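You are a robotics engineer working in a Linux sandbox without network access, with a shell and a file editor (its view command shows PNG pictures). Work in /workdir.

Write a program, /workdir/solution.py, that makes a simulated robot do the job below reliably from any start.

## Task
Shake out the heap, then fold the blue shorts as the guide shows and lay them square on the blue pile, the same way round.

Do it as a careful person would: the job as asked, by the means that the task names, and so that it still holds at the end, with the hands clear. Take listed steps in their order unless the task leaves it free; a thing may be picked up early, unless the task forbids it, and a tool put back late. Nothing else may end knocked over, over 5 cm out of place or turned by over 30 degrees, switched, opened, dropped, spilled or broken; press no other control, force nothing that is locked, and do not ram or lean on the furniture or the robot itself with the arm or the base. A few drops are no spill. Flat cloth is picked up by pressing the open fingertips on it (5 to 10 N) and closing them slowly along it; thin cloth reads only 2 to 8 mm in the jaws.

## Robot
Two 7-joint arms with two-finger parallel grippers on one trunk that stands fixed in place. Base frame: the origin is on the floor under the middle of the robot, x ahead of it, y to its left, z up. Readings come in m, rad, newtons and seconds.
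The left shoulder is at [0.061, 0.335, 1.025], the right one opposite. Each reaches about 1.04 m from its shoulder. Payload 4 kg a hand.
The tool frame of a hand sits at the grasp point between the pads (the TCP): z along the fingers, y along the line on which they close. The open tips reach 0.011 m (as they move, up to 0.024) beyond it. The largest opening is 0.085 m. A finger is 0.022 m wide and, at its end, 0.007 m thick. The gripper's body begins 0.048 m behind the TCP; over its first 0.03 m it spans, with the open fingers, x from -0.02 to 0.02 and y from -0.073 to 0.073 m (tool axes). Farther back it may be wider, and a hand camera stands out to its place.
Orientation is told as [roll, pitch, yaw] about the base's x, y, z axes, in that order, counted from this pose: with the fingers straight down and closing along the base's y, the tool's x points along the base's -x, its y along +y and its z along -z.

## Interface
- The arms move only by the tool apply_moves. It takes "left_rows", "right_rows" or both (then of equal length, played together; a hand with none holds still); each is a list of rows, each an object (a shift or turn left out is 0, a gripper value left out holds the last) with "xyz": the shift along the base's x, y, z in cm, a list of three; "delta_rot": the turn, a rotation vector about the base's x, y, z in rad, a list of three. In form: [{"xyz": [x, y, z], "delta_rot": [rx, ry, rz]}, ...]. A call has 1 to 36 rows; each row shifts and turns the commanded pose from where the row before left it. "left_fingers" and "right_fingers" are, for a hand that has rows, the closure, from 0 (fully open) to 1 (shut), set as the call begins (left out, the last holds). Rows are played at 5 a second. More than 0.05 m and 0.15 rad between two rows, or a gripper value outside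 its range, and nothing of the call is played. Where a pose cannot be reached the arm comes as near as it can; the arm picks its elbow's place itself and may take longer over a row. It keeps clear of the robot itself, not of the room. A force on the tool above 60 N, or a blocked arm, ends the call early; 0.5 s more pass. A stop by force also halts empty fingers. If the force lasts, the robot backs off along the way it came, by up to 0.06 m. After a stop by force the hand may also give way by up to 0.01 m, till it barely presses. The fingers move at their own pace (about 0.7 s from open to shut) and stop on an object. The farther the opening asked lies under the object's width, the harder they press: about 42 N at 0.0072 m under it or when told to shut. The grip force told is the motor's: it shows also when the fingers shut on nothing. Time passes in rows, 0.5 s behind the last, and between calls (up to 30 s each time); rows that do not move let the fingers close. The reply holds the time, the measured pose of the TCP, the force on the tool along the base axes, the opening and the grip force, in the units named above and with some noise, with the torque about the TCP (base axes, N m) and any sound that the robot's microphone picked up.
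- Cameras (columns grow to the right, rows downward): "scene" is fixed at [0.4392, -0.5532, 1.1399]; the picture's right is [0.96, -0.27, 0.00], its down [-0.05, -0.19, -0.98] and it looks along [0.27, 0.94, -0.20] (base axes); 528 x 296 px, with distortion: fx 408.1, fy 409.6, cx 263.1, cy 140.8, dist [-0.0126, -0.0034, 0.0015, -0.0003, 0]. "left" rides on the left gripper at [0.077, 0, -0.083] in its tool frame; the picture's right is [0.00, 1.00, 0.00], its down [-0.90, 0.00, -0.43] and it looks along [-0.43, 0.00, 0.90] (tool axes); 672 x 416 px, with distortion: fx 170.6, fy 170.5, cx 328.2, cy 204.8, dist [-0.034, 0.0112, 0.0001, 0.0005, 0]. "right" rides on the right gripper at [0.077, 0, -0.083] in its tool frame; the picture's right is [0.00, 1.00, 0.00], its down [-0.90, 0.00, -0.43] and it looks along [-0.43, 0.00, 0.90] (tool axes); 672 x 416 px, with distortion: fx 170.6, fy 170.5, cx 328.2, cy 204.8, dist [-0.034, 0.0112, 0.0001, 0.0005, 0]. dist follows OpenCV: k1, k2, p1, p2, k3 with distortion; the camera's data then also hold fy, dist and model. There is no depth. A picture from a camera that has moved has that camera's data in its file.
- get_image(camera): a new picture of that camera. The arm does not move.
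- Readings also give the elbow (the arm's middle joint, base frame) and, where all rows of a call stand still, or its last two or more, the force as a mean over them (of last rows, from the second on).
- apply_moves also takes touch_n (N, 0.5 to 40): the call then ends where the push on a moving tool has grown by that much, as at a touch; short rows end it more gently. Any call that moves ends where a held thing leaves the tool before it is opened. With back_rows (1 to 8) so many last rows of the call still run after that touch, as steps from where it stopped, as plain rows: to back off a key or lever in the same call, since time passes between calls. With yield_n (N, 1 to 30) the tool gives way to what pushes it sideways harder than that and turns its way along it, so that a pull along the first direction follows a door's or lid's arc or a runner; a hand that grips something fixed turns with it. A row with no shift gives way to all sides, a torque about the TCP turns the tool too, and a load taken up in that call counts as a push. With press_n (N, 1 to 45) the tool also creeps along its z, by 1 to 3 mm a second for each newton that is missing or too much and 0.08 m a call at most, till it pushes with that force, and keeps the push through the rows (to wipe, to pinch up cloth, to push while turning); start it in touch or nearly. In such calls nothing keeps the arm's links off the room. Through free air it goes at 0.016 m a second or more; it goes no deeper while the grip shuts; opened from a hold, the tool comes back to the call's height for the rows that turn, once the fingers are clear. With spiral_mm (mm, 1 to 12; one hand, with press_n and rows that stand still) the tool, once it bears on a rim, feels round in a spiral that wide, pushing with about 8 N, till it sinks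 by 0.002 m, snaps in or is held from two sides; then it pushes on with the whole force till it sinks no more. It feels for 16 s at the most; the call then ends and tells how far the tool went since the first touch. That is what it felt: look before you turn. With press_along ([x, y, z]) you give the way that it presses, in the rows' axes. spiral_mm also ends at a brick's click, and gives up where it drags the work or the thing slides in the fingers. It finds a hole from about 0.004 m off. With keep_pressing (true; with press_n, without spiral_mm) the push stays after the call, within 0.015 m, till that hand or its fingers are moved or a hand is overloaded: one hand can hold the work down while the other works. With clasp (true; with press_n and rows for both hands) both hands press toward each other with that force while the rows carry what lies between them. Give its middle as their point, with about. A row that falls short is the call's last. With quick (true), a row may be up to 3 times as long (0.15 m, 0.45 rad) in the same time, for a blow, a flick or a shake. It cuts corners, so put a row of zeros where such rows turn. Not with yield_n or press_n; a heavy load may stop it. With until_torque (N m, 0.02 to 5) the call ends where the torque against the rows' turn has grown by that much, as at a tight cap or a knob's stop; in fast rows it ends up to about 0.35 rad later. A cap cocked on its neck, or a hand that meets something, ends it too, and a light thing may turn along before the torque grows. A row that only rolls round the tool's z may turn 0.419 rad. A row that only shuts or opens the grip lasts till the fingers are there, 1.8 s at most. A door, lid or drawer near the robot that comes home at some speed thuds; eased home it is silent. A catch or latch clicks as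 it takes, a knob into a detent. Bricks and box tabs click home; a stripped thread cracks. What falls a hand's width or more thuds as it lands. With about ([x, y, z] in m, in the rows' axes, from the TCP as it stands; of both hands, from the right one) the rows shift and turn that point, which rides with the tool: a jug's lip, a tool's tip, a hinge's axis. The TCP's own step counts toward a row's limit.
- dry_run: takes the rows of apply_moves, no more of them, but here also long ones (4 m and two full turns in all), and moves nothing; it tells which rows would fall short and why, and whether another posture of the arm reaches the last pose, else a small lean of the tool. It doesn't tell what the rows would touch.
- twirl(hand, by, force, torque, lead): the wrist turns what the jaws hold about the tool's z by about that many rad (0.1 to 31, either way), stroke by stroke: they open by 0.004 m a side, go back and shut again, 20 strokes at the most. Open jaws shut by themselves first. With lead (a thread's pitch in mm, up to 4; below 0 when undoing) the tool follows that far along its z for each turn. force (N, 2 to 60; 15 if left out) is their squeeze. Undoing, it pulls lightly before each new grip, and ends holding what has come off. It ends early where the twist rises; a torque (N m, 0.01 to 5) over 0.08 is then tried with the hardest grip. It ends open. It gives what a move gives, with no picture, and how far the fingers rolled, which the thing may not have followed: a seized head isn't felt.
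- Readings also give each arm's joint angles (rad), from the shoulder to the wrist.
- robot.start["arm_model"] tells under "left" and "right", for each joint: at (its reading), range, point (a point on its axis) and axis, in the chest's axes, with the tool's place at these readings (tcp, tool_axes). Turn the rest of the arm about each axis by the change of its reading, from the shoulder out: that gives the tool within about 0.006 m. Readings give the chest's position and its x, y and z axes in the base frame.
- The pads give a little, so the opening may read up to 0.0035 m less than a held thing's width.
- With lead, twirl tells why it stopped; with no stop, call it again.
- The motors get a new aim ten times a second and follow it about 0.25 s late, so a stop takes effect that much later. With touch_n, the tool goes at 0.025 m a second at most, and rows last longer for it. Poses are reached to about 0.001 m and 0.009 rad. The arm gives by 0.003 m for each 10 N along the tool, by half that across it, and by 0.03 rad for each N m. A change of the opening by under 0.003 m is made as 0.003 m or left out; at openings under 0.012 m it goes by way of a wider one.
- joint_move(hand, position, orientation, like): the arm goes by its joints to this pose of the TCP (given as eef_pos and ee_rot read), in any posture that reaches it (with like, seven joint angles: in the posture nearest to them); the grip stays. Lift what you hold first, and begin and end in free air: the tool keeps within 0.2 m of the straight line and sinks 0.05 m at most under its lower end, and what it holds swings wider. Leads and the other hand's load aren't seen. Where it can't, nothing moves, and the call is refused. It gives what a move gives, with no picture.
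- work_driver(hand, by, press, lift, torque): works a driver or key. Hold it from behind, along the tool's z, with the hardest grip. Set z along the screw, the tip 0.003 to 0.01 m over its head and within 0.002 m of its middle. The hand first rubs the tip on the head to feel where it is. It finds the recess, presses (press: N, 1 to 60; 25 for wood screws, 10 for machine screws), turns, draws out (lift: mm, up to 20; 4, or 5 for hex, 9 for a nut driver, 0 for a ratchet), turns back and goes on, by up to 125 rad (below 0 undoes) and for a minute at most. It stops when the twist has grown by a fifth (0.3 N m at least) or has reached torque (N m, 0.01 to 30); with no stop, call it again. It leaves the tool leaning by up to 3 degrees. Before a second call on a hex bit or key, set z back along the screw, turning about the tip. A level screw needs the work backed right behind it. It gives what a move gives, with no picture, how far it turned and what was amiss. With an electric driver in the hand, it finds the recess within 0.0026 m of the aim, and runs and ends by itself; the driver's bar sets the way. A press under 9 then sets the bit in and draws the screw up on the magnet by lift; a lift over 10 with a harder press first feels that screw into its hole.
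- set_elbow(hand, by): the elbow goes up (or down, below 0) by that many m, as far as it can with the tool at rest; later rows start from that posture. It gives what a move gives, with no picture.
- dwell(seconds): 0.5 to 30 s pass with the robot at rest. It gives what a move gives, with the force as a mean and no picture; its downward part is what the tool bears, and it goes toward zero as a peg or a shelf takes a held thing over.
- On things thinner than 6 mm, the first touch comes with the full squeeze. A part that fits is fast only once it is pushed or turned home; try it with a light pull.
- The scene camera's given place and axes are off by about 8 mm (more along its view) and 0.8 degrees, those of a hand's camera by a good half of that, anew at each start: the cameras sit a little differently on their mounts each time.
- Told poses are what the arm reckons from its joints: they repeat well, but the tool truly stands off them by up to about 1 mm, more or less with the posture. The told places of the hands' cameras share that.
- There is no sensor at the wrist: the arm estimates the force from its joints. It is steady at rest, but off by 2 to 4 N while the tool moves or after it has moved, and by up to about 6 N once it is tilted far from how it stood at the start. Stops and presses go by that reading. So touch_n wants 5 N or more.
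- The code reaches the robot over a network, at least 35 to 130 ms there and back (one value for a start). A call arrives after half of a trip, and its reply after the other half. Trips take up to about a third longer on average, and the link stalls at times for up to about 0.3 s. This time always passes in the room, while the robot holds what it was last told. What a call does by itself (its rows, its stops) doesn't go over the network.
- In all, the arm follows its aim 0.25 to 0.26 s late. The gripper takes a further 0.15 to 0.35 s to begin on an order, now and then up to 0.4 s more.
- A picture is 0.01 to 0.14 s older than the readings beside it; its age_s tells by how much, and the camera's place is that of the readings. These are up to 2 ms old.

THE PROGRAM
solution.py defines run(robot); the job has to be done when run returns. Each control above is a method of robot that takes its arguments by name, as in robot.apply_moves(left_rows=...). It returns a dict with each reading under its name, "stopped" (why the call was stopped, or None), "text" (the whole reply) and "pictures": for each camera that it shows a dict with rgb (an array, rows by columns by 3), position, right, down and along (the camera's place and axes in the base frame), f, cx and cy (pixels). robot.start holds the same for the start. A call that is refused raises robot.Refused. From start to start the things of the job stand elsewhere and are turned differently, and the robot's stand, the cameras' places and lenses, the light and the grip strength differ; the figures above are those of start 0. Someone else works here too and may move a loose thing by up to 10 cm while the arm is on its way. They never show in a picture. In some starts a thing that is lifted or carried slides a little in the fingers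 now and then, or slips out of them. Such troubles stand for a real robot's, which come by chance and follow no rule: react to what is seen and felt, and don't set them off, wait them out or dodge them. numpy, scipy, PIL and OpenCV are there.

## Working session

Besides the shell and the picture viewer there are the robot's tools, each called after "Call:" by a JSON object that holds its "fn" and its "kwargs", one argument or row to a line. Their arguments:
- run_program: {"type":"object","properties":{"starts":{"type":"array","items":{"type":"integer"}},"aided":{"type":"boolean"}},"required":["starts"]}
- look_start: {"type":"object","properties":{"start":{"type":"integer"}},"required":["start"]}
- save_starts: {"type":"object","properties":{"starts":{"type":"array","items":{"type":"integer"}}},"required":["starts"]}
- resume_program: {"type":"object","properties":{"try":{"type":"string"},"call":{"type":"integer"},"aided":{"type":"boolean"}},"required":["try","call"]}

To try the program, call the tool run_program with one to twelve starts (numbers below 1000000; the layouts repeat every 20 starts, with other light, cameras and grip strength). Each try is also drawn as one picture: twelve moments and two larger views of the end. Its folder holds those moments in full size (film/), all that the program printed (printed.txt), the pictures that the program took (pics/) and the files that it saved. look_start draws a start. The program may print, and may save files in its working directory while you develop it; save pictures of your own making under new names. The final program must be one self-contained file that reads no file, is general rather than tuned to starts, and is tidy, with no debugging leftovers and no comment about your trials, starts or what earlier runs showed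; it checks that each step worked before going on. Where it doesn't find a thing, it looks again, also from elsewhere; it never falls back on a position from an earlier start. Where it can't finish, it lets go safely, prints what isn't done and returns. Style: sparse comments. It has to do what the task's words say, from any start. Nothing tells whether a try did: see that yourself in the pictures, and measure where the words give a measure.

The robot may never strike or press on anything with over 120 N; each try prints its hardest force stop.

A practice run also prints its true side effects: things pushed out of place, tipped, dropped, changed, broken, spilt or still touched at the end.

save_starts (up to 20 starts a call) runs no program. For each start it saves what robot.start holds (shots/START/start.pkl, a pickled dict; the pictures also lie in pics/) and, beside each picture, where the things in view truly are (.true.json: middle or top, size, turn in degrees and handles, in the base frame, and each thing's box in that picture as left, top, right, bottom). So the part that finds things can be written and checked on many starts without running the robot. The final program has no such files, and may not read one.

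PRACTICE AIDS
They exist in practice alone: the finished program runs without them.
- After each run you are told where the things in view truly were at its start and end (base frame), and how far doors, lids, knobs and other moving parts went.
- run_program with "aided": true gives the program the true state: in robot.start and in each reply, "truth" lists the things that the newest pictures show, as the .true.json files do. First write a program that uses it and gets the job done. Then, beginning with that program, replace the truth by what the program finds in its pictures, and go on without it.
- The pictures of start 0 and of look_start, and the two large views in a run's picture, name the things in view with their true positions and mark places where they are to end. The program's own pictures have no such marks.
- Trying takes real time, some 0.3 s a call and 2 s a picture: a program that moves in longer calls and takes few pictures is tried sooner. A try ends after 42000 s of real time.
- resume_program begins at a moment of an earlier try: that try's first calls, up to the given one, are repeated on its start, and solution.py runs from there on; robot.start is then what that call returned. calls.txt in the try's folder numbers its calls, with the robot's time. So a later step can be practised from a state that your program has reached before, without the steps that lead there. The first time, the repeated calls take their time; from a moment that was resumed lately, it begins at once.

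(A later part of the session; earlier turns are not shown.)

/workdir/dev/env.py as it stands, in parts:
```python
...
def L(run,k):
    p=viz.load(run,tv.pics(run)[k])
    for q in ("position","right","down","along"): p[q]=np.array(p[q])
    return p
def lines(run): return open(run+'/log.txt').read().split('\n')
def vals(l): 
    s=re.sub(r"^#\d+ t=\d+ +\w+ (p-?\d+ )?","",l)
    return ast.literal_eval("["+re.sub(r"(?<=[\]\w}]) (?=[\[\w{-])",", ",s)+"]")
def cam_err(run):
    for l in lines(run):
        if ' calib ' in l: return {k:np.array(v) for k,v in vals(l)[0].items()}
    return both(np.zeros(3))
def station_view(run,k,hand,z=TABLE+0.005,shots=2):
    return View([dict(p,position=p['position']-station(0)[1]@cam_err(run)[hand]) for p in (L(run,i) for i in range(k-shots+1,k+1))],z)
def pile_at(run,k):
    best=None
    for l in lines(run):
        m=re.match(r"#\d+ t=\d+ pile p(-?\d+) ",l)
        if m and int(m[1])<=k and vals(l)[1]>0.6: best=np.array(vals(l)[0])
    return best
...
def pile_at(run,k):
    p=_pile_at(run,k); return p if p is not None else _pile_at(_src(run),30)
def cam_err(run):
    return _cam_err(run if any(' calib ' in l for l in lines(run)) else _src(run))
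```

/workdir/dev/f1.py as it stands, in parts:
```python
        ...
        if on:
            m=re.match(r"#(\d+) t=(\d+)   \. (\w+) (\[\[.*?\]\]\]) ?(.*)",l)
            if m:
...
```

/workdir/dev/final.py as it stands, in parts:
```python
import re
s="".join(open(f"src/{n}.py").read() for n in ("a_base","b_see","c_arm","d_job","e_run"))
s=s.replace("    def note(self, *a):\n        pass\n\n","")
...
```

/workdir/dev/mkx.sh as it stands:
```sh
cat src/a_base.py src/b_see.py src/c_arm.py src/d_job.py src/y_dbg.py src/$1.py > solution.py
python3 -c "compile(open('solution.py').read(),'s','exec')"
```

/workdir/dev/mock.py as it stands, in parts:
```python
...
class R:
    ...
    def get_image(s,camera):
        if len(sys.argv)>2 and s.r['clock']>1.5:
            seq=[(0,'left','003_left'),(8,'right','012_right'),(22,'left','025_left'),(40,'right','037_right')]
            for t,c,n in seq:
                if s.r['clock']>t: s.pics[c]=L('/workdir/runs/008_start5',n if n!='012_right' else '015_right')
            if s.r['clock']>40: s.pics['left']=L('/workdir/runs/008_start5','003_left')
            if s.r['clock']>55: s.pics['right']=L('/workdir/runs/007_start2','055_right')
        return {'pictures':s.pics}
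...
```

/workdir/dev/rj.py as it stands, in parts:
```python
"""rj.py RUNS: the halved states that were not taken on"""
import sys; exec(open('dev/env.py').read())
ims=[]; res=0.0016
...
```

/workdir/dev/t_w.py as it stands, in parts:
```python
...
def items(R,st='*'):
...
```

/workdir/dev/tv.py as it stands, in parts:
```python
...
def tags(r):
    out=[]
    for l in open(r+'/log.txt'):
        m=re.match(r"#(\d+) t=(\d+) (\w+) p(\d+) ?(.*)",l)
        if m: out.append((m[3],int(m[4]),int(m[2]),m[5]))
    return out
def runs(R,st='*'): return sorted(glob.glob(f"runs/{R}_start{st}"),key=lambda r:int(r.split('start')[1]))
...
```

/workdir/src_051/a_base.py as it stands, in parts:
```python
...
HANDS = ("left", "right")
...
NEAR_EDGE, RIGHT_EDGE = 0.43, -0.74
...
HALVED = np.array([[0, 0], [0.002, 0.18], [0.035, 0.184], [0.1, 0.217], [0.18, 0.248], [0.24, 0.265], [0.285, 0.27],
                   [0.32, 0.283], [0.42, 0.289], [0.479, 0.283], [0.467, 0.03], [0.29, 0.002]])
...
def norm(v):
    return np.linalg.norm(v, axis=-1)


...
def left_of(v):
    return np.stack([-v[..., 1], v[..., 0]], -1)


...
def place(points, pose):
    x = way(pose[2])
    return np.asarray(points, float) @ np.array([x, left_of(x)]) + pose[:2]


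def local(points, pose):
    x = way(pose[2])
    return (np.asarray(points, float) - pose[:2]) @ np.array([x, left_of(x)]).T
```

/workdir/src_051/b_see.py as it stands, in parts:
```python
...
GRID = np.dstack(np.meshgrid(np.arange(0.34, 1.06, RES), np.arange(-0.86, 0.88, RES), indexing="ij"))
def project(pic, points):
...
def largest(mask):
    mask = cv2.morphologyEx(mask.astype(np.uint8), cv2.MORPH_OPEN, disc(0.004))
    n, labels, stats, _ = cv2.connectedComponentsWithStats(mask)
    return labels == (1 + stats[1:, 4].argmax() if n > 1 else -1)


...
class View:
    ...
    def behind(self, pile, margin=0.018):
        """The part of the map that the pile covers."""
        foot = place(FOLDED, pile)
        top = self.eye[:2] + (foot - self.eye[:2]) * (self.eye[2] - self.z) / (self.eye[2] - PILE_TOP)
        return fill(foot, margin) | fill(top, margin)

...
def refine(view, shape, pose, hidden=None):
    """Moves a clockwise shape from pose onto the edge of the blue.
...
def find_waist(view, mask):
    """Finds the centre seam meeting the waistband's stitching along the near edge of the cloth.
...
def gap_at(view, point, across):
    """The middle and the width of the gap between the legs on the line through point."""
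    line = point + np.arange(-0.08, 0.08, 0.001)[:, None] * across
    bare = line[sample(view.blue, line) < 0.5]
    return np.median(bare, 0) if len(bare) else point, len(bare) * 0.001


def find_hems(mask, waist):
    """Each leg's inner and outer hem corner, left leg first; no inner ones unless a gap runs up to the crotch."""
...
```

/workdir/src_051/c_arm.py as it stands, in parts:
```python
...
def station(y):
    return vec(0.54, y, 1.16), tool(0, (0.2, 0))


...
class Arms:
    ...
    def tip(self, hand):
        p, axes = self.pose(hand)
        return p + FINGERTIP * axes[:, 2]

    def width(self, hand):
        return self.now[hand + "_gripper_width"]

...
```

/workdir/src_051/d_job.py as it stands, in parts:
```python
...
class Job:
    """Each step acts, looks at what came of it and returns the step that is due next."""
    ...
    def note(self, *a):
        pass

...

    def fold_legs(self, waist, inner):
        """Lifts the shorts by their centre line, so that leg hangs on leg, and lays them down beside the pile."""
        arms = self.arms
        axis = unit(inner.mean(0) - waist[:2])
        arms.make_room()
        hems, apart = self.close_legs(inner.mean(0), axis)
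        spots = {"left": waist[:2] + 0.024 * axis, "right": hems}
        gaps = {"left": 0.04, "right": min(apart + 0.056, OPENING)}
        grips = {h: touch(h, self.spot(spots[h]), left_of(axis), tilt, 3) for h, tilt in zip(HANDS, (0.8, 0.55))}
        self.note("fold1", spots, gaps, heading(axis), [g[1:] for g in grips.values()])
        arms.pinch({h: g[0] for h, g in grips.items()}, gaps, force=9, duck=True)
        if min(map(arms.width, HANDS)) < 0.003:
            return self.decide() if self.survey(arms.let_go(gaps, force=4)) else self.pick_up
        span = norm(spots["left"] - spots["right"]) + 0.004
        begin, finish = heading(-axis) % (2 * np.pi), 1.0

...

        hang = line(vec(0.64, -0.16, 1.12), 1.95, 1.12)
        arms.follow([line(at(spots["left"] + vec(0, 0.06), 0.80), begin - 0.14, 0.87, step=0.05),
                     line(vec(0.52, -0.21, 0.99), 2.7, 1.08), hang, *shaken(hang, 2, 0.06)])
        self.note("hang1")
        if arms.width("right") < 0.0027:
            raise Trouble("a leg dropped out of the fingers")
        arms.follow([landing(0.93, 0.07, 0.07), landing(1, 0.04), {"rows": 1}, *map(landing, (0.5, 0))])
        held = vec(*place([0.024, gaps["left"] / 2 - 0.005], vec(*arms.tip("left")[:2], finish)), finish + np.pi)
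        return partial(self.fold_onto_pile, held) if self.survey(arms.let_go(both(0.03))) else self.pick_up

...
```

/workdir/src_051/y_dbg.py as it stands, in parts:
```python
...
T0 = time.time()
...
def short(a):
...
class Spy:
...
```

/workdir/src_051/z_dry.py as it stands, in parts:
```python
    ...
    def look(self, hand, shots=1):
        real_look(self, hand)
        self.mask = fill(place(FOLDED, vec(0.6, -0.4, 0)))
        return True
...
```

View /workdir/v/b.png

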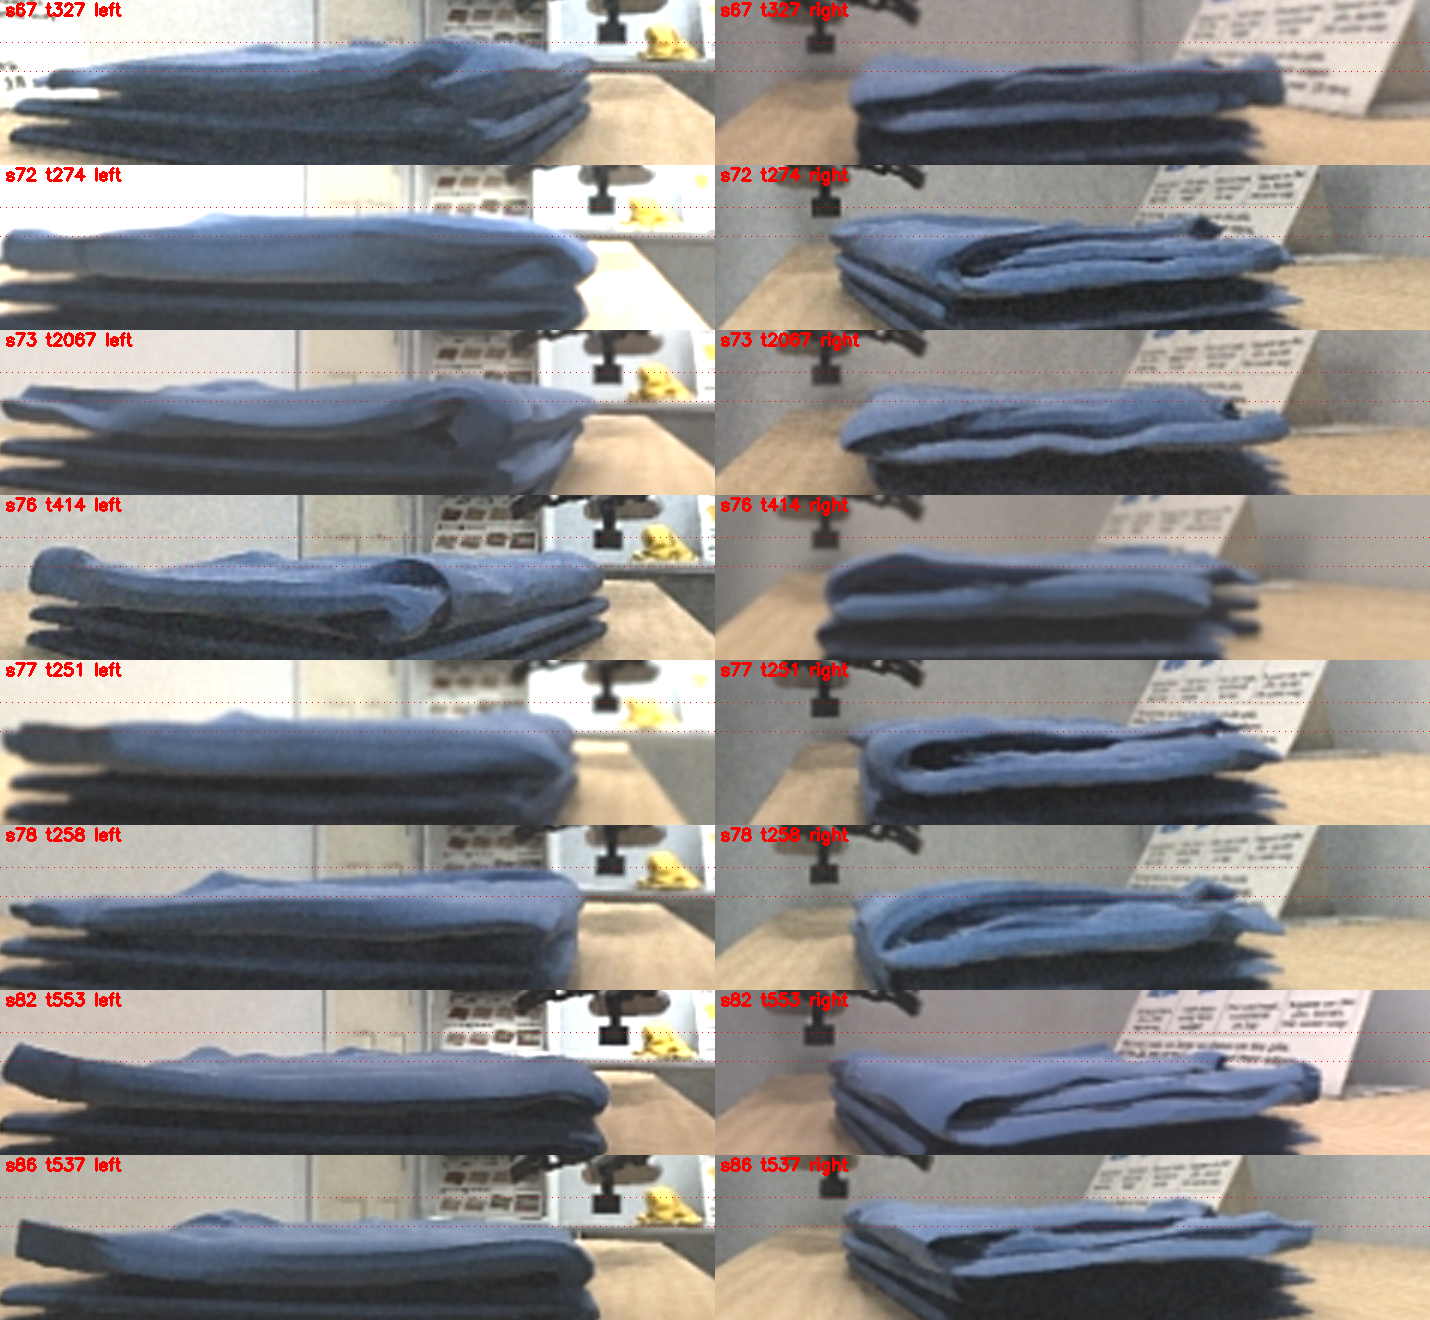

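```bash
cd /workdir && cat > dev/pre.py <<'EOF'
import sys; exec(open('dev/env.py').read())
ims=[]; res=0.0018
C=[('051',73,709,'BAD'),('051',73,1473,'BAD'),('051',73,1694,'BAD'),('051',73,144,'ok'),('050',46,136,'BAD'),('050',46,455,'BAD'),('050',46,663,'BAD'),('050',46,1332,'ok'),('051',80,133,'BAD'),('050',62,417,'BAD'),('050',50,310,'BAD'),('050',58,391,'BAD'),('051',82,178,'LEG'),('051',86,136,'LEG'),('050',62,598,'LEG'),('051',77,134,'ok')]
for R,s,q,tag in C:
    r=f'runs/{R}_start{s}'
    t=[t for t in tv.tags(r) if t[0]=='survey' and abs(float(t[2])-q)<2][0]; k=t[1]
    pile=pile_at(r,k); v=station_view(r,k,'right'); m=largest(v.blue&~v.behind(pile)&(GRID[...,0]<1.0))
    waist,corners,clear=find_waist(v,m); inner,outer=find_hems(m,waist)
    print(s,q,tag,waist.round(3),(local(corners,waist)*1000).astype(int).tolist(),(local(inner,waist)*1000).astype(int).tolist(),'span',round(norm(inner.mean(0)-waist[:2]),3),{h:(e*1000).astype(int).tolist() for h,e in cam_err(r).items()})
    p=L(r,k); p['position']=p['position']-station(0)[1]@cam_err(r)['right']
    X,Y=np.meshgrid(1.0-np.arange(330)*res,-0.06-np.arange(370)*res,indexing='ij')
    u,w=viz.project(p,np.dstack([X,Y,np.full(X.shape,0.74)]))
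    im=cv2.remap(p['rgb'][:,:,::-1].copy(),u.astype(np.float32),w.astype(np.float32),cv2.INTER_CUBIC)
    mm=np.median(im[150:250,150:220].mean(2)); im=np.clip((im.astype(float)/mm-1)*230+130,0,255).astype(np.uint8)
    cv2.putText(im,f"s{s} t{q} {tag}",(5,15),0,0.5,(0,0,255),2); ims.append(im)
cv2.imwrite('v/b.png',np.vstack([np.hstack(ims[i:i+4]) for i in range(0,16,4)]))
EOF
python3 dev/pre.py
```

```text
73 709 BAD [ 0.459 -0.357 -0.06 ] [[3, 173], [24, -177]] [[450, 68], [445, -38]] span 0.448 {'left': [2, 2, 0], 'right': [3, -3, 0]}
73 1473 BAD [ 0.456 -0.364 -0.06 ] [[8, 175], [19, -183]] [[445, 78], [445, -39]] span 0.446 {'left': [2, 2, 0], 'right': [3, -3, 0]}
73 1694 BAD [ 0.456 -0.363  0.025] [[22, 184], [8, -172]] [[449, 44], [446, -57]] span 0.448 {'left': [2, 2, 0], 'right': [3, -3, 0]}
73 144 ok [ 0.456 -0.364  0.03 ] [[13, 183], [0, -186]] [[450, 56], [455, -34]] span 0.453 {'left': [2, 2, 0], 'right': [3, -3, 0]}
46 136 BAD [ 0.456 -0.329 -0.042] [[4, 183], [17, -188]] [[450, 42], [460, -32]] span 0.455 {'left': [-4, -2, -1], 'right': [6, -8, 1]}
46 455 BAD [ 0.456 -0.327 -0.03 ] [[4, 182], [9, -190]] [[437, 39], [462, -41]] span 0.45 {'left': [-4, -2, -1], 'right': [6, -8, 1]}
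46 663 BAD [ 0.46  -0.334 -0.031] [[6, 181], [14, -176]] [[456, 73], [461, -50]] span 0.459 {'left': [-4, -2, -1], 'right': [6, -8, 1]}
46 1332 ok [ 0.454 -0.334 -0.01 ] [[6, 187], [12, -179]] [[455, 42], [461, -41]] span 0.458 {'left': [-4, -2, -1], 'right': [6, -8, 1]}
80 133 BAD [ 0.454 -0.329  0.002] [[3, 178], [5, -182]] [[436, 42], [439, -27]] span 0.438 {'left': [-2, 0, 0], 'right': [2, 0, 0]}
62 417 BAD [ 0.465 -0.339  0.01 ] [[7, 186], [3, -176]] [[421, 54], [459, -58]] span 0.44 {'left': [2, 5, 0], 'right': [3, -3, 0]}
50 310 BAD [ 0.464 -0.337  0.03 ] [[11, 190], [-1, -177]] [[452, 52], [459, -57]] span 0.456 {'left': [0, 0, 0], 'right': [-1, -9, 0]}
58 391 BAD [ 0.464 -0.326 -0.022] [[0, 183], [9, -188]] [[439, 43], [445, -28]] span 0.443 {'left': [2, -2, 0], 'right': [-4, 1, -1]}
82 178 LEG [ 0.462 -0.335 -0.04 ] [[5, 189], [5, -176]] [[453, 58], [460, -37]] span 0.457 {'left': [6, -1, 1], 'right': [8, -2, 1]}
86 136 LEG [ 0.468 -0.319 -0.03 ] [[1, 183], [1, -189]] [[431, 45], [448, -23]] span 0.44 {'left': [8, 0, 1], 'right': [-5, -5, -1]}
62 598 LEG [ 0.467 -0.333 -0.027] [[7, 181], [11, -181]] [[412, 47], [449, -68]] span 0.431 {'left': [2, 5, 0], 'right': [3, -3, 0]}
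77 134 ok [ 0.464 -0.333 -0.03 ] [[0, 190], [14, -187]] [[440, 48], [443, -23]] span 0.442 {'left': [2, -1, 0], 'right': [4, 0, 1]}
```

View /workdir/v/b.png

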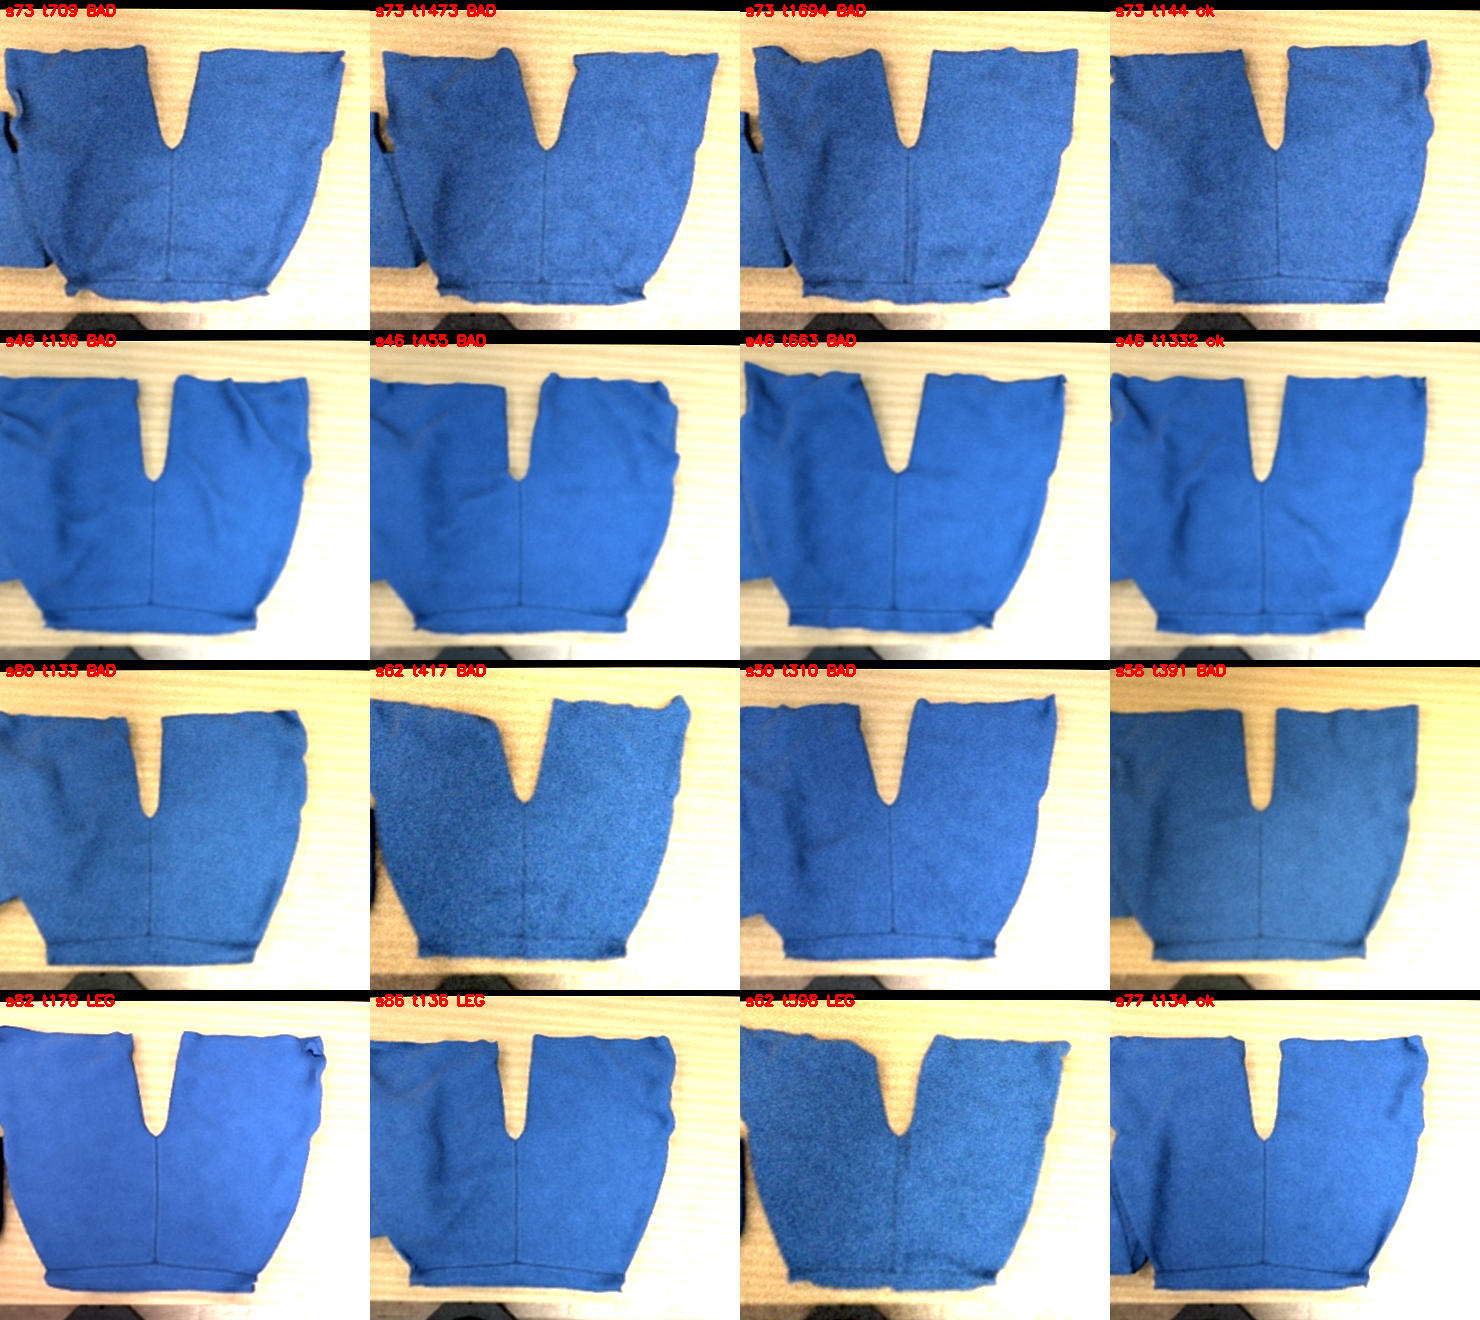

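```bash
cd /workdir && cat dev/f1.py; cat > dev/f1b.py <<'EOF'
import sys; exec(open('dev/env.py').read())
for R in sys.argv[1].split(','):
  for r in tv.runs(R):
    try: ls=lines(r)
    except Exception: continue
    on=False
    for i,l in enumerate(ls):
        if re.match(r"#\d+ t=\d+ fold1 p",l):
            v=vals(l); on=True; out=[l.split()[0]]
            m=re.search(r"true (\[\[.*?\]\]) (\[.*?\])",ls[i+1])
            if m:
                neck=np.array(ast.literal_eval(m[2])); out.append('spot-neck %s'%np.round(1000*(np.array(v[0]['left'])-neck[:2])).astype(int).tolist())
            continue
        if on:
            m=re.match(r"#(\d+) t=(\d+)   \. (\w+) (\[\[.*?\]\]\]) ?(.*)",l)
            if m:
                d=ast.literal_eval(m[4])
                if d[0][1]<25: out.append('[%.1f|%.1f]'%(d[0][1],d[1][1]))
            if ' fold2 p' in l or ' TROUBLE' in l or 'STEP pick' in l or 'STEP spread' in l or 'STEP fold_legs' in l:
                on=False; print(r[5:].replace('_start',':').ljust(7),*out,'NONE' if 'None' in l else 'ok' if ' fold2 p' in l else l[10:60])
EOF
python3 dev/f1b.py 030,031,032,033,034,035,036,037,038,039,040,041,042,043,044,045,046,047,048
```

```text
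import sys,re,glob,ast
sys.path.insert(0,'dev'); import tv
for r in tv.runs(sys.argv[1]):
    L=open(r+'/log.txt').read().split('\n'); on=False
    for i,l in enumerate(L):
        if ' fold1 p' in l: on=True; out=[]; continue
        if on and (' STEP ' in l or i==len(L)-1 or ' survey ' in l): on=False; print(r.split('start')[1],' '.join(out))
        if on:
            m=re.match(r"#(\d+) t=(\d+)   \. (\w+) (\[\[.*?\]\]\]) ?(.*)",l)
            if m:
                d=ast.literal_eval(m[4])
                if d[0][1]<25: out.append('#%s[%.1f|%.1f F%s]%s'%(m[1],d[0][1],d[1][1],[int(f) for f in d[1][2]],m[5][:90]))
            elif 'TROUBLE' in l: out.append(l)
            elif ' hang1 p' in l: out.append('H'+str([c[2] for c in ast.literal_eval(re.search(r"true (\[\[.*?\]\])",L[i+1])[1])]))
030:1   #70 spot-neck [29, 1] [7.5|4.0] [4.5|4.0] [4.5|4.0] NONE
030:4   #70 spot-neck [25, 3] [7.7|5.9] [7.7|4.4] [7.3|4.4] NONE
030:7   #68 spot-neck [28, -3] [4.4|4.4] [3.9|3.9] [3.7|3.9] NONE
030:8   #63 spot-neck [8, -5] [8.5|4.1] [4.8|4.1] [4.8|4.1] NONE
030:10  #68 spot-neck [26, 5] [6.0|3.6] [4.3|3.6] [4.3|3.6] NONE
030:11  #63 spot-neck [28, 22] [7.3|3.5] [3.8|3.5] [3.5|3.5] NONE
030:12  #78 spot-neck [29, 7] [4.4|10.0] [4.1|4.1] [3.6|4.1] NONE
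030:13  #122 spot-neck [24, -1] [7.5|5.5] [7.5|3.5] [6.7|3.5] NONE
030:14  #70 spot-neck [29, 10] [8.0|9.9] [7.0|3.2] [3.5|3.2] NONE
030:15  #83 spot-neck [32, -7] [8.0|5.7] [4.0|3.6] [4.0|3.6] NONE
030:16  #69 spot-neck [35, -13] [6.4|4.3] [6.4|4.3] [4.3|4.1] NONE
030:17  #82 spot-neck [30, 2] [7.3|4.0] [4.0|3.6] [3.6|3.6] NONE
032:0   #34 spot-neck [-193, -697] [0.0|0.0] [0.0|0.0] [0.0|0.0] ok
032:3   #34 spot-neck [-193, -732] [0.0|0.0] [0.0|0.0] [0.0|0.0] ok
033:0   #115 spot-neck [28, 4] [4.6|4.6] [4.6|4.2] [4.2|4.2] NONE
033:1   #70 spot-neck [28, -4] [8.0|12.0] [4.7|4.0] [4.7|4.0] NONE
033:2   #78 spot-neck [26, 5] [8.8|4.0] [0.0|4.0] TROUBLE the cloth left the fingers
033:2   #199 spot-neck [27, 4] [7.2|4.4] [4.0|4.0] [3.2|4.0] NONE
033:3   #69 spot-neck [33, 3] [5.6|4.0] [4.0|3.6] [4.0|4.0] NONE
033:5   #79 spot-neck [26, -2] [7.2|3.6] [4.3|3.6] [4.3|3.6] NONE
033:6   #63 spot-neck [28, -2] [8.1|3.7] [3.7|3.7] [3.3|3.7] NONE
033:9   #95 spot-neck [29, -2] [6.3|4.1] [4.1|3.7] [4.1|3.7] NONE
033:9   #196 spot-neck [24, 9] [7.0|5.9] [4.8|4.8] [4.4|3.7] NONE
033:10  #70 spot-neck [27, 2] [7.9|4.0] [4.3|3.6] [4.3|3.6] NONE
033:14  #88 spot-neck [29, -3] [6.7|8.3] [4.5|2.9] [3.8|2.9] NONE
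033:14  #161 spot-neck [29, 6] [7.0|3.5] [6.7|3.2] [6.7|3.2] NONE
033:15  #82 spot-neck [31, -3] [5.3|3.6] [4.0|3.6] [3.6|3.6] NONE
033:18  #82 spot-neck [29, -1] [6.7|5.3] [4.3|4.3] [4.3|4.3] NONE
033:18  #169 spot-neck [29, 3] [6.5|4.1] [4.8|4.1] [4.3|4.1] NONE
033:19  #156 spot-neck [32, -2] [6.0|4.0] [4.4|3.6] [4.4|3.6] NONE
048:22  #83 spot-neck [23, 7] [8.1|10.5] [4.0|4.0] [3.7|4.0] ok
048:22  #196 spot-neck [27, 6] [8.1|4.3] [7.1|4.3] [4.0|4.3] ok
048:23  #70 spot-neck [31, 0] [7.6|4.3] [4.3|3.6] [4.3|4.0] ok
048:24  #105 spot-neck [33, -1] [4.3|4.0] [4.0|4.0] [3.6|4.0] ok
048:26  #138 spot-neck [27, 5] [6.0|4.5] [4.0|4.5] [3.5|4.0] ok
048:27  #69 spot-neck [26, -5] [4.8|4.0] [4.4|4.0] [4.4|4.0] ok
048:28  #82 spot-neck [30, -2] [7.3|5.6] [4.9|5.3] [4.6|5.6] ok
048:28  #200 spot-neck [30, -3] [4.9|3.8] [4.6|3.5] [3.8|3.5] ok
048:29  #69 spot-neck [28, -5] [6.7|5.5] [4.9|4.9] [4.9|5.2] ok
048:31  #82 spot-neck [24, 6] [5.2|3.6] [4.4|3.2] [4.0|3.6] NONE
048:31  #170 spot-neck [25, 5] [5.2|5.6] [4.8|3.6] [2.8|3.6] ok
048:32  #68 spot-neck [31, 3] [8.0|3.6] [4.1|3.6] [4.1|3.6] ok
048:33  #69 spot-neck [28, -7] [4.8|4.8] [4.8|4.3] [4.8|4.3] ok
048:33  #141 spot-neck [26, -4] [4.8|4.3] [4.1|3.6] [4.1|3.6] ok
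048:36  #69 spot-neck [27, 3] [7.2|5.6] [4.4|2.3] TROUBLE a leg dropped out of the fingers
048:36  #136 spot-neck [28, 2] [8.1|3.6] [6.8|3.6] [6.4|3.6] ok
048:37  #69 spot-neck [27, 3] [7.1|4.8] [4.0|4.4] [4.0|4.4] ok
```

```bash
cd /workdir && awk '$2>128 && $2<180' runs/051_start80/calls.txt | tr '\n' ';'; echo; grep -E "pile|calib" runs/051_start80/log.txt | head -5;  awk '$2>130 && $2<185' runs/050_start46/calls.txt | tr '\n' ';'; echo; grep -E "pile|calib" runs/050_start46/log.txt | head -5
cat > src/z_res.py <<'EOF'


def run(robot):
    spy = Spy(robot, 9000)
    job = Job(spy)
    for c in ("scene", "left", "right"):
        spy.get_image(camera=c)
    print([t for t in spy.truth if t["name"] == "blue shorts"], [job.arms.width(h) for h in HANDS], [job.arms.tip(h) for h in HANDS])
EOF
sh dev/mkx.sh z_res
```

```text
51 129.6 s apply_moves;52 132.7 s apply_moves;53 132.7 s get_image;54 133.0 s get_image;55 133.0 s get_image;56 135.4 s apply_moves;57 136.6 s apply_moves;58 137.7 s apply_moves;59 140.1 s apply_moves;60 141.1 s apply_moves;61 142.1 s apply_moves;62 142.2 s get_image;63 144.0 s apply_moves;64 145.1 s apply_moves;65 146.3 s apply_moves;66 148.1 s apply_moves;67 149.4 s apply_moves;68 150.8 s apply_moves;69 150.8 s get_image;70 155.3 s apply_moves;71 156.4 s apply_moves;72 162.0 s apply_moves;73 166.1 s apply_moves;74 171.5 s apply_moves;75 172.8 s apply_moves;76 174.3 s apply_moves;77 177.0 s apply_moves;78 177.0 s get_image;79 177.3 s get_image;80 177.3 s get_image;
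#4 t=18 pile p0 [0.693, -0.01, 0.411] 1.0
#14 t=35 calib p4 {'left': [-0.002, 0.0, -0.0], 'right': [0.002, -0.0, 0.0]}
#43 t=108 pile p8 [0.691, -0.011, 0.4] 1.0
#53 t=133 pile p11 [0.691, -0.013, 0.399] 0.71
#78 t=177 pile p16 [0.691, -0.012, 0.401] 0.98
49 131.4 s apply_moves;50 132.8 s apply_moves;51 134.0 s apply_moves;52 136.4 s apply_moves;53 136.5 s get_image;54 136.8 s get_image;55 136.8 s get_image;56 139.4 s joint_move;57 141.5 s apply_moves;58 142.6 s apply_moves;59 143.8 s apply_moves;60 146.6 s apply_moves;61 147.8 s apply_moves;62 148.8 s apply_moves;63 148.9 s get_image;64 150.8 s apply_moves;65 152.0 s apply_moves;66 153.2 s apply_moves;67 155.0 s apply_moves;68 156.3 s apply_moves;69 157.7 s apply_moves;70 157.8 s get_image;71 161.2 s apply_moves;72 162.4 s apply_moves;73 168.0 s apply_moves;74 171.9 s apply_moves;75 177.3 s apply_moves;76 178.7 s apply_moves;77 180.3 s apply_moves;78 183.1 s apply_moves;79 183.1 s get_image;80 183.4 s get_image;81 183.4 s get_image;82 183.6 s get_image;
#4 t=18 pile p0 [0.689, -0.013, 0.151] 1.0
#14 t=35 calib p4 {'left': [-0.004, -0.002, -0.001], 'right': [0.006, -0.008, 0.001]}
#43 t=115 pile p8 [0.684, -0.023, 0.151] 0.95
#53 t=136 pile p11 [0.684, -0.024, 0.15] 0.7
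#79 t=183 pile p16 [0.684, -0.022, 0.15] 1.0
```

```bash
cd /workdir && python3 - <<'EOF'
def sub(f,a,b):
    s=open(f).read(); assert s.count(a)==1,(f,a,s.count(a)); open(f,'w').write(s.replace(a,b))
A,B,C,D=[f'src/{n}.py' for n in ('a_base','b_see','c_arm','d_job')]
sub(D,"def fold_legs(self, waist, inner):","def fold_legs(self, waist, inner, inset=0.024, bite=0.04):")
sub(D,'waist[:2] + 0.024 * axis, "right": hems}','waist[:2] + inset * axis, "right": hems}')
sub(D,'gaps = {"left": 0.04, "right"','gaps = {"left": bite, "right"')
sub(D,'place([0.024, gaps["left"] / 2 - 0.005]','place([inset, bite / 2 - 0.005]')
EOF
cat > dev/mkres.py <<'EOF'
"""mkres.py RUN start t inset bite"""
import sys,os; exec(open('dev/env.py').read())
R,s,q,inset,bite=sys.argv[1:6]; r=f'runs/{R}_start{s}'
t=[t for t in tv.tags(r) if t[0]=='survey' and abs(float(t[2])-float(q))<2][0]; k=t[1]
pile=pile_at(r,k); v=station_view(r,k,'right'); m=largest(v.blue&~v.behind(pile)&(GRID[...,0]<1.0))
waist,corners,clear=find_waist(v,m); inner,outer=find_hems(m,waist)
open('src/z_res.py','w').write(f'''

def run(robot):
    spy = Spy(robot, 9000)
    job = Job(spy)
    arms = job.arms
    job.pile = np.array({pile.tolist()})
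    arms.camera_error = {{h: np.array(e) for h, e in {({h:e.tolist() for h,e in cam_err(r).items()})}.items()}}
    job.note("calib", arms.camera_error)
    job.note("pile", job.pile, 1.0)
    job.close_legs = lambda hems, axis: gap_at(arms.look("right"), hems - 0.026 * axis, left_of(axis))
    send = arms.send

    def watched(**kw):
        ok = send(**kw)
        if arms.width("left") < 0.035:
            spy.get_image(camera="left")
            t = [t for t in spy.truth if t["name"] == "blue shorts"][0]
            print(short([arms.now["clock"], arms.tip("left"), [1000 * arms.width(h) for h in HANDS], t["neck"], t["own_corners"][2:]]))
        return ok

    arms.send = watched
    try:
        step = job.fold_legs(np.array({waist.tolist()}), np.array({inner.tolist()}), {inset}, {bite})
        off_table = (GRID[..., 0] < NEAR_EDGE - 0.02) | (GRID[..., 1] < RIGHT_EDGE - 0.03)
        pose, beyond = refine(job.view, HALVED, step.args[0], job.view.behind(job.pile, 0.005) | off_table)
        print(short([step.args[0], pose, beyond.max(), beyond.min()]), [t["top_z"] for t in spy.truth if t["name"] == "blue shorts"])
    except Exception:
        print(traceback.format_exc()[-700:])
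    print("real", int(time.time() - T0))
''')
os.system('sh dev/mkx.sh z_res')
EOF
python3 dev/mkres.py 051 80 133 0.024 0.04
```

```text
(no output)
```

Call:
{"fn": "resume_program", "kwargs": {
  "try": "051_start80",
  "call": 69,
  "aided": true
}}

```text
start 80: the program ran to its end; ended at 168 s after 7 calls; force stops 0; side effects: keep shorts is still touched; picture: runs/052_start80/film.png
truly, at the start (base frame, m): blue shorts middle [0.641, 0.435, 0.767], its own corners (two of the hem, then the upper outer ends) [[0.62, 0.484, 0.736], [0.604, 0.354, 0.736], [0.617, 0.365, 0.763], [0.591, 0.42, 0.737]], the middle of its top edge [0.672, 0.358, 0.803], 21% lying open; folded blue shorts middle [0.688, -0.014, 0.759], turned -66.0 degrees
truly, at the end (base frame, m): blue shorts middle [0.781, -0.531, 0.851], its own corners (two of the hem, then the upper outer ends) [[0.779, -0.603, 0.843], [0.838, -0.603, 0.848], [0.766, -0.556, 0.742], [0.763, -0.601, 0.741]], the middle of its top edge [0.702, -0.534, 0.746], 11% lying open; folded blue shorts middle [0.688, -0.014, 0.759], turned -66.0 degrees; folded blue shorts middle [0.669, -0.005, 0.743], turned -67.0 degrees
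[163.5, [0.488, -0.331, 0.749], [8.4, 7.3], [0.449, -0.334, 0.749], [[0.451, -0.159, 0.745], [0.475, -0.499, 0.74]]]
ne(at(spots["left"] + vec(0, 0.06), 0.80), begin - 0.14, 0.87, step=0.05),
    ~~~~~~~~~~~^^^^^^^^^^^^^^^^^^^^^^^^^^^^^^^^^^^^^^^^^^^^^^^^^^^^^^^^^^^^^^^^^^^^^^^^^^^^^^
                 line(vec(0.52, -0.21, 0.99), 2.7, 1.08), hang, *shaken(hang, 2, 0.06)])
                 ^^^^^^^^^^^^^^^^^^^^^^^^^^^^^^^^^^^^^^^^^^^^^^^^^^^^^^^^^^^^^^^^^^^^^^^
  File "solution.py", line 493, in follow
    played = self.send(quick=True, **fingers, **{hand + "_rows": [row[hand] for row in rows] for hand in here})
  File "solution.py", line 1059, in watched
    ok = send(**kw)
  File "solution.py", line 466, in send
    raise Trouble("the cloth left the fingers")
<run_path>.Trouble: the cloth left the fingers

real 1019
```

```bash
cd /workdir && tail -2 runs/052_start80/log.txt | cut -c1-700; python3 dev/mkres.py 051 80 133 0.026 0.06
```

```text
#5 t=164   . apply [[[0.473, -0.332, 0.763], 8.4, [3.0, -1.0, 9.0], [1.3, 1.3, 0.1, 0.7, 0.9, 1.0, -1.8]], [[0.862, -0.322, 0.764], 7.3, [-0.0, -2.0, 9.0], [-0.2, 1.2, -0.7, 1.0, 1.1, 0.6, -0.6]]] 
#7 t=168   . apply [[[0.626, -0.153, 1.081], 0.0, [3.0, 1.0, -1.0], [0.7, 0.7, -0.4, 1.0, 0.8, 1.0, -0.0]], [[0.774, -0.52, 1.089], 4.5, [0.0, 3.0, 2.0], [-0.5, 0.8, -0.6, 0.9, 0.6, 1.1, -1.2]]] ['stopped in row 13 (left hand): the held thing left the tool; the commanded pose is now the measured one']
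```

Call:
{"fn": "resume_program", "kwargs": {
  "try": "051_start80",
  "call": 69,
  "aided": true
}}

```text
start 80: the program ran to its end; ended at 180 s after 19 calls; force stops 0; side effects: none; picture: runs/053_start80/film.png
truly, at the start (base frame, m): blue shorts middle [0.641, 0.435, 0.767], its own corners (two of the hem, then the upper outer ends) [[0.62, 0.484, 0.736], [0.604, 0.354, 0.736], [0.617, 0.365, 0.763], [0.591, 0.42, 0.737]], the middle of its top edge [0.672, 0.358, 0.803], 21% lying open; folded blue shorts middle [0.688, -0.014, 0.759], turned -66.0 degrees
truly, at the end (base frame, m): blue shorts middle [0.614, -0.438, 0.746], its own corners (two of the hem, then the upper outer ends) [[0.632, -0.482, 0.736], [0.559, -0.71, 0.748], [0.751, -0.294, 0.759], [0.75, -0.259, 0.76]], the middle of its top edge [0.597, -0.197, 0.744], 46% lying open; folded blue shorts middle [0.688, -0.014, 0.759], turned -66.0 degrees; folded blue shorts middle [0.669, -0.005, 0.743], turned -67.0 degrees
[163.5, [0.49, -0.33, 0.749], [8.7, 3.1], [0.452, -0.334, 0.758], [[0.451, -0.169, 0.745], [0.47, -0.488, 0.74]]]
[167.5, [0.638, -0.157, 1.112], [5.3, 2.8], [0.614, -0.129, 1.113], [[0.656, -0.115, 0.935], [0.607, -0.099, 0.952]]]
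[173.2, [0.596, -0.241, 0.752], [5.3, 2.8], [0.598, -0.209, 0.772], [[0.751, -0.293, 0.759], [0.75, -0.259, 0.76]]]
[174.6, [0.596, -0.242, 0.752], [30.5, 29.7], [0.597, -0.199, 0.754], [[0.751, -0.294, 0.759], [0.75, -0.259, 0.76]]]
[176.2, [0.584, -0.234, 0.864], [30.5, 29.7], [0.597, -0.197, 0.744], [[0.751, -0.294, 0.759], [0.75, -0.259, 0.76]]]
[[0.589, -0.206, 4.142], [0.629, -0.176, 4.076], 0.039, -0.028] [0.778]
real 171
```

```bash
cd /workdir && ls runs/053_start80/pics | grep png; python3 - <<'EOF'
import cv2,numpy as np,glob
f=sorted(glob.glob('runs/053_start80/pics/*.png'))
sc=[x for x in f if 'scene' in x]; r=[x for x in f if 'right' in x]; l=[x for x in f if 'left' in x]
a=cv2.resize(cv2.imread(sc[0]),(740,416)); b=cv2.resize(cv2.imread(r[-1])[60:268,150:486],(672,416))
cv2.imwrite('v/b.png',cv2.convertScaleAbs(np.hstack([a,b]),alpha=1.4))
EOF
```

```text
091_right.png
093_right.png
098_left.png
100_left.png
101_scene.png
103_left.png
105_left.png
107_left.png
110_left.png
111_right.png
112_right.png
```

View /workdir/v/b.png

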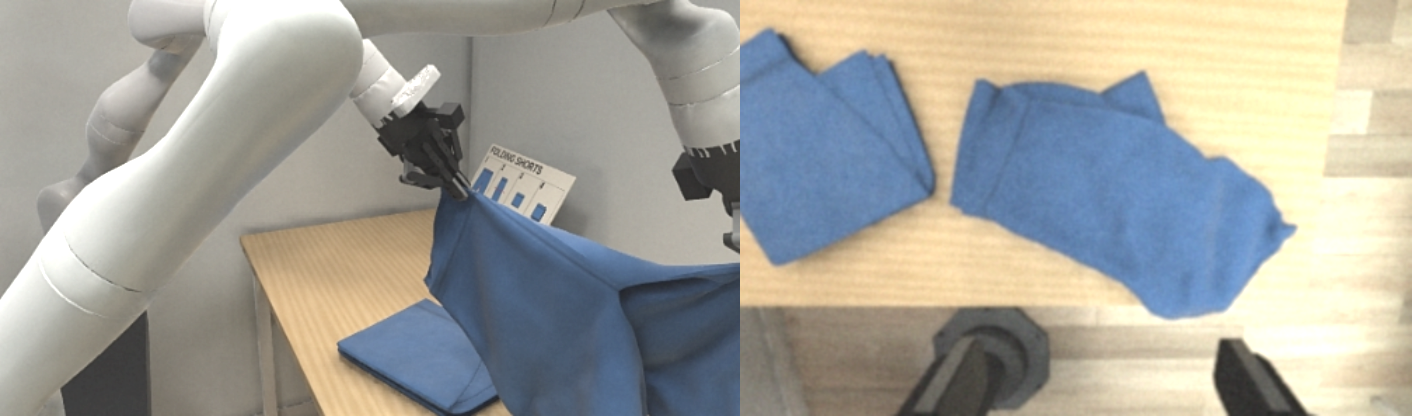

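```bash
cd /workdir && python3 dev/mkres.py 050 46 136 0.024 0.04
```

```text
(no output)
```

Call:
{"fn": "resume_program", "kwargs": {
  "try": "050_start46",
  "call": 70,
  "aided": true
}}

```text
start 46: the program ran to its end; ended at 182 s after 19 calls; force stops 0; side effects: none; picture: runs/054_start46/film.png
truly, at the start (base frame, m): blue shorts middle [0.641, 0.435, 0.767], its own corners (two of the hem, then the upper outer ends) [[0.62, 0.484, 0.736], [0.604, 0.354, 0.736], [0.617, 0.365, 0.763], [0.591, 0.42, 0.737]], the middle of its top edge [0.672, 0.358, 0.803], 21% lying open
truly, at the end (base frame, m): blue shorts middle [0.568, -0.465, 0.74], its own corners (two of the hem, then the upper outer ends) [[0.502, -0.709, 0.737], [0.581, -0.723, 0.749], [0.745, -0.307, 0.75], [0.734, -0.333, 0.736]], the middle of its top edge [0.602, -0.202, 0.744], 48% lying open; folded blue shorts middle [0.682, -0.024, 0.759], turned -81.0 degrees; folded blue shorts middle [0.673, -0.023, 0.743], turned -82.0 degrees
[166.1, [0.488, -0.332, 0.75], [6.8, 5.6], [0.461, -0.333, 0.747], [[0.476, -0.158, 0.751], [0.481, -0.512, 0.743]]]
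[170.1, [0.641, -0.157, 1.113], [3.6, 4.4], [0.626, -0.135, 1.107], [[0.632, -0.136, 0.933], [0.609, -0.168, 0.921]]]
[175.6, [0.593, -0.238, 0.757], [3.2, 4.4], [0.601, -0.212, 0.761], [[0.744, -0.307, 0.75], [0.733, -0.333, 0.737]]]
[176.9, [0.594, -0.236, 0.756], [30.0, 30.4], [0.602, -0.202, 0.744], [[0.745, -0.307, 0.75], [0.734, -0.333, 0.736]]]
[178.3, [0.582, -0.228, 0.866], [30.0, 30.4], [0.602, -0.202, 0.744], [[0.745, -0.307, 0.75], [0.734, -0.333, 0.736]]]
[[0.593, -0.21, 4.142], [0.608, -0.197, 4.077], 0.008, -0.026] [0.765]
real 1078
```

```bash
cd /workdir && python3 dev/mkres.py 050 46 136 0.022 0.034
```

```text
(no output)
```

Call:
{"fn": "resume_program", "kwargs": {
  "try": "050_start46",
  "call": 70,
  "aided": true
}}

```text
start 46: the program ran to its end; ended at 185 s after 21 calls; force stops 0; side effects: none; picture: runs/055_start46/film.png
truly, at the start (base frame, m): blue shorts middle [0.641, 0.435, 0.767], its own corners (two of the hem, then the upper outer ends) [[0.62, 0.484, 0.736], [0.604, 0.354, 0.736], [0.617, 0.365, 0.763], [0.591, 0.42, 0.737]], the middle of its top edge [0.672, 0.358, 0.803], 21% lying open
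truly, at the end (base frame, m): blue shorts middle [0.569, -0.467, 0.74], its own corners (two of the hem, then the upper outer ends) [[0.532, -0.743, 0.741], [0.578, -0.726, 0.749], [0.75, -0.313, 0.753], [0.738, -0.325, 0.736]], the middle of its top edge [0.604, -0.201, 0.746], 48% lying open; folded blue shorts middle [0.682, -0.024, 0.759], turned -81.0 degrees; folded blue shorts middle [0.673, -0.023, 0.743], turned -82.0 degrees
[162.4, [0.486, -0.331, 0.75], [34.4, 54.8], [0.458, -0.331, 0.737], [[0.475, -0.146, 0.751], [0.473, -0.522, 0.743]]]
[163.7, [0.486, -0.331, 0.749], [34.4, 55.2], [0.458, -0.331, 0.737], [[0.475, -0.146, 0.751], [0.473, -0.522, 0.743]]]
[169.3, [0.487, -0.331, 0.75], [7.6, 6.0], [0.461, -0.331, 0.747], [[0.477, -0.16, 0.75], [0.48, -0.515, 0.743]]]
[173.4, [0.64, -0.158, 1.113], [3.2, 4.0], [0.627, -0.135, 1.109], [[0.63, -0.141, 0.928], [0.605, -0.166, 0.925]]]
[178.9, [0.593, -0.237, 0.758], [2.4, 4.0], [0.601, -0.209, 0.762], [[0.749, -0.311, 0.753], [0.738, -0.324, 0.737]]]
[180.1, [0.593, -0.236, 0.757], [29.6, 30.0], [0.604, -0.201, 0.746], [[0.75, -0.313, 0.753], [0.738, -0.325, 0.736]]]
[181.7, [0.581, -0.229, 0.867], [29.6, 30.0], [0.604, -0.201, 0.746], [[0.75, -0.313, 0.753], [0.738, -0.325, 0.736]]]
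[[0.594, -0.212, 4.142], [0.609, -0.2, 4.071], 0.01, -0.016] [0.767]
real 204
```

```bash
cd /workdir && python3 dev/mkres.py 050 46 136 0.026 0.06
```

```text
(no output)
```

Call:
{"fn": "resume_program", "kwargs": {
  "try": "050_start46",
  "call": 70,
  "aided": true
}}

```text
start 46: the program ran to its end; ended at 183 s after 20 calls; force stops 0; side effects: none; picture: runs/056_start46/film.png
truly, at the start (base frame, m): blue shorts middle [0.641, 0.435, 0.767], its own corners (two of the hem, then the upper outer ends) [[0.62, 0.484, 0.736], [0.604, 0.354, 0.736], [0.617, 0.365, 0.763], [0.591, 0.42, 0.737]], the middle of its top edge [0.672, 0.358, 0.803], 21% lying open
truly, at the end (base frame, m): blue shorts middle [0.567, -0.46, 0.74], its own corners (two of the hem, then the upper outer ends) [[0.525, -0.73, 0.739], [0.576, -0.72, 0.75], [0.743, -0.3, 0.758], [0.736, -0.316, 0.74]], the middle of its top edge [0.594, -0.196, 0.748], 47% lying open; folded blue shorts middle [0.682, -0.024, 0.759], turned -81.0 degrees; folded blue shorts middle [0.673, -0.023, 0.743], turned -82.0 degrees
[166.9, [0.49, -0.334, 0.75], [7.6, 6.4], [0.462, -0.335, 0.755], [[0.478, -0.169, 0.75], [0.478, -0.503, 0.743]]]
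[170.9, [0.641, -0.156, 1.112], [7.2, 4.0], [0.621, -0.137, 1.112], [[0.633, -0.136, 0.937], [0.607, -0.162, 0.927]]]
[176.4, [0.595, -0.237, 0.757], [4.8, 4.0], [0.595, -0.211, 0.769], [[0.743, -0.301, 0.759], [0.737, -0.317, 0.741]]]
[177.8, [0.595, -0.236, 0.754], [30.0, 30.0], [0.594, -0.197, 0.753], [[0.743, -0.3, 0.758], [0.736, -0.316, 0.74]]]
[179.4, [0.582, -0.228, 0.865], [30.0, 30.0], [0.594, -0.196, 0.748], [[0.743, -0.3, 0.758], [0.736, -0.316, 0.74]]]
[[0.588, -0.202, 4.142], [0.601, -0.192, 4.09], 0.007, -0.015] [0.766]
real 154
```

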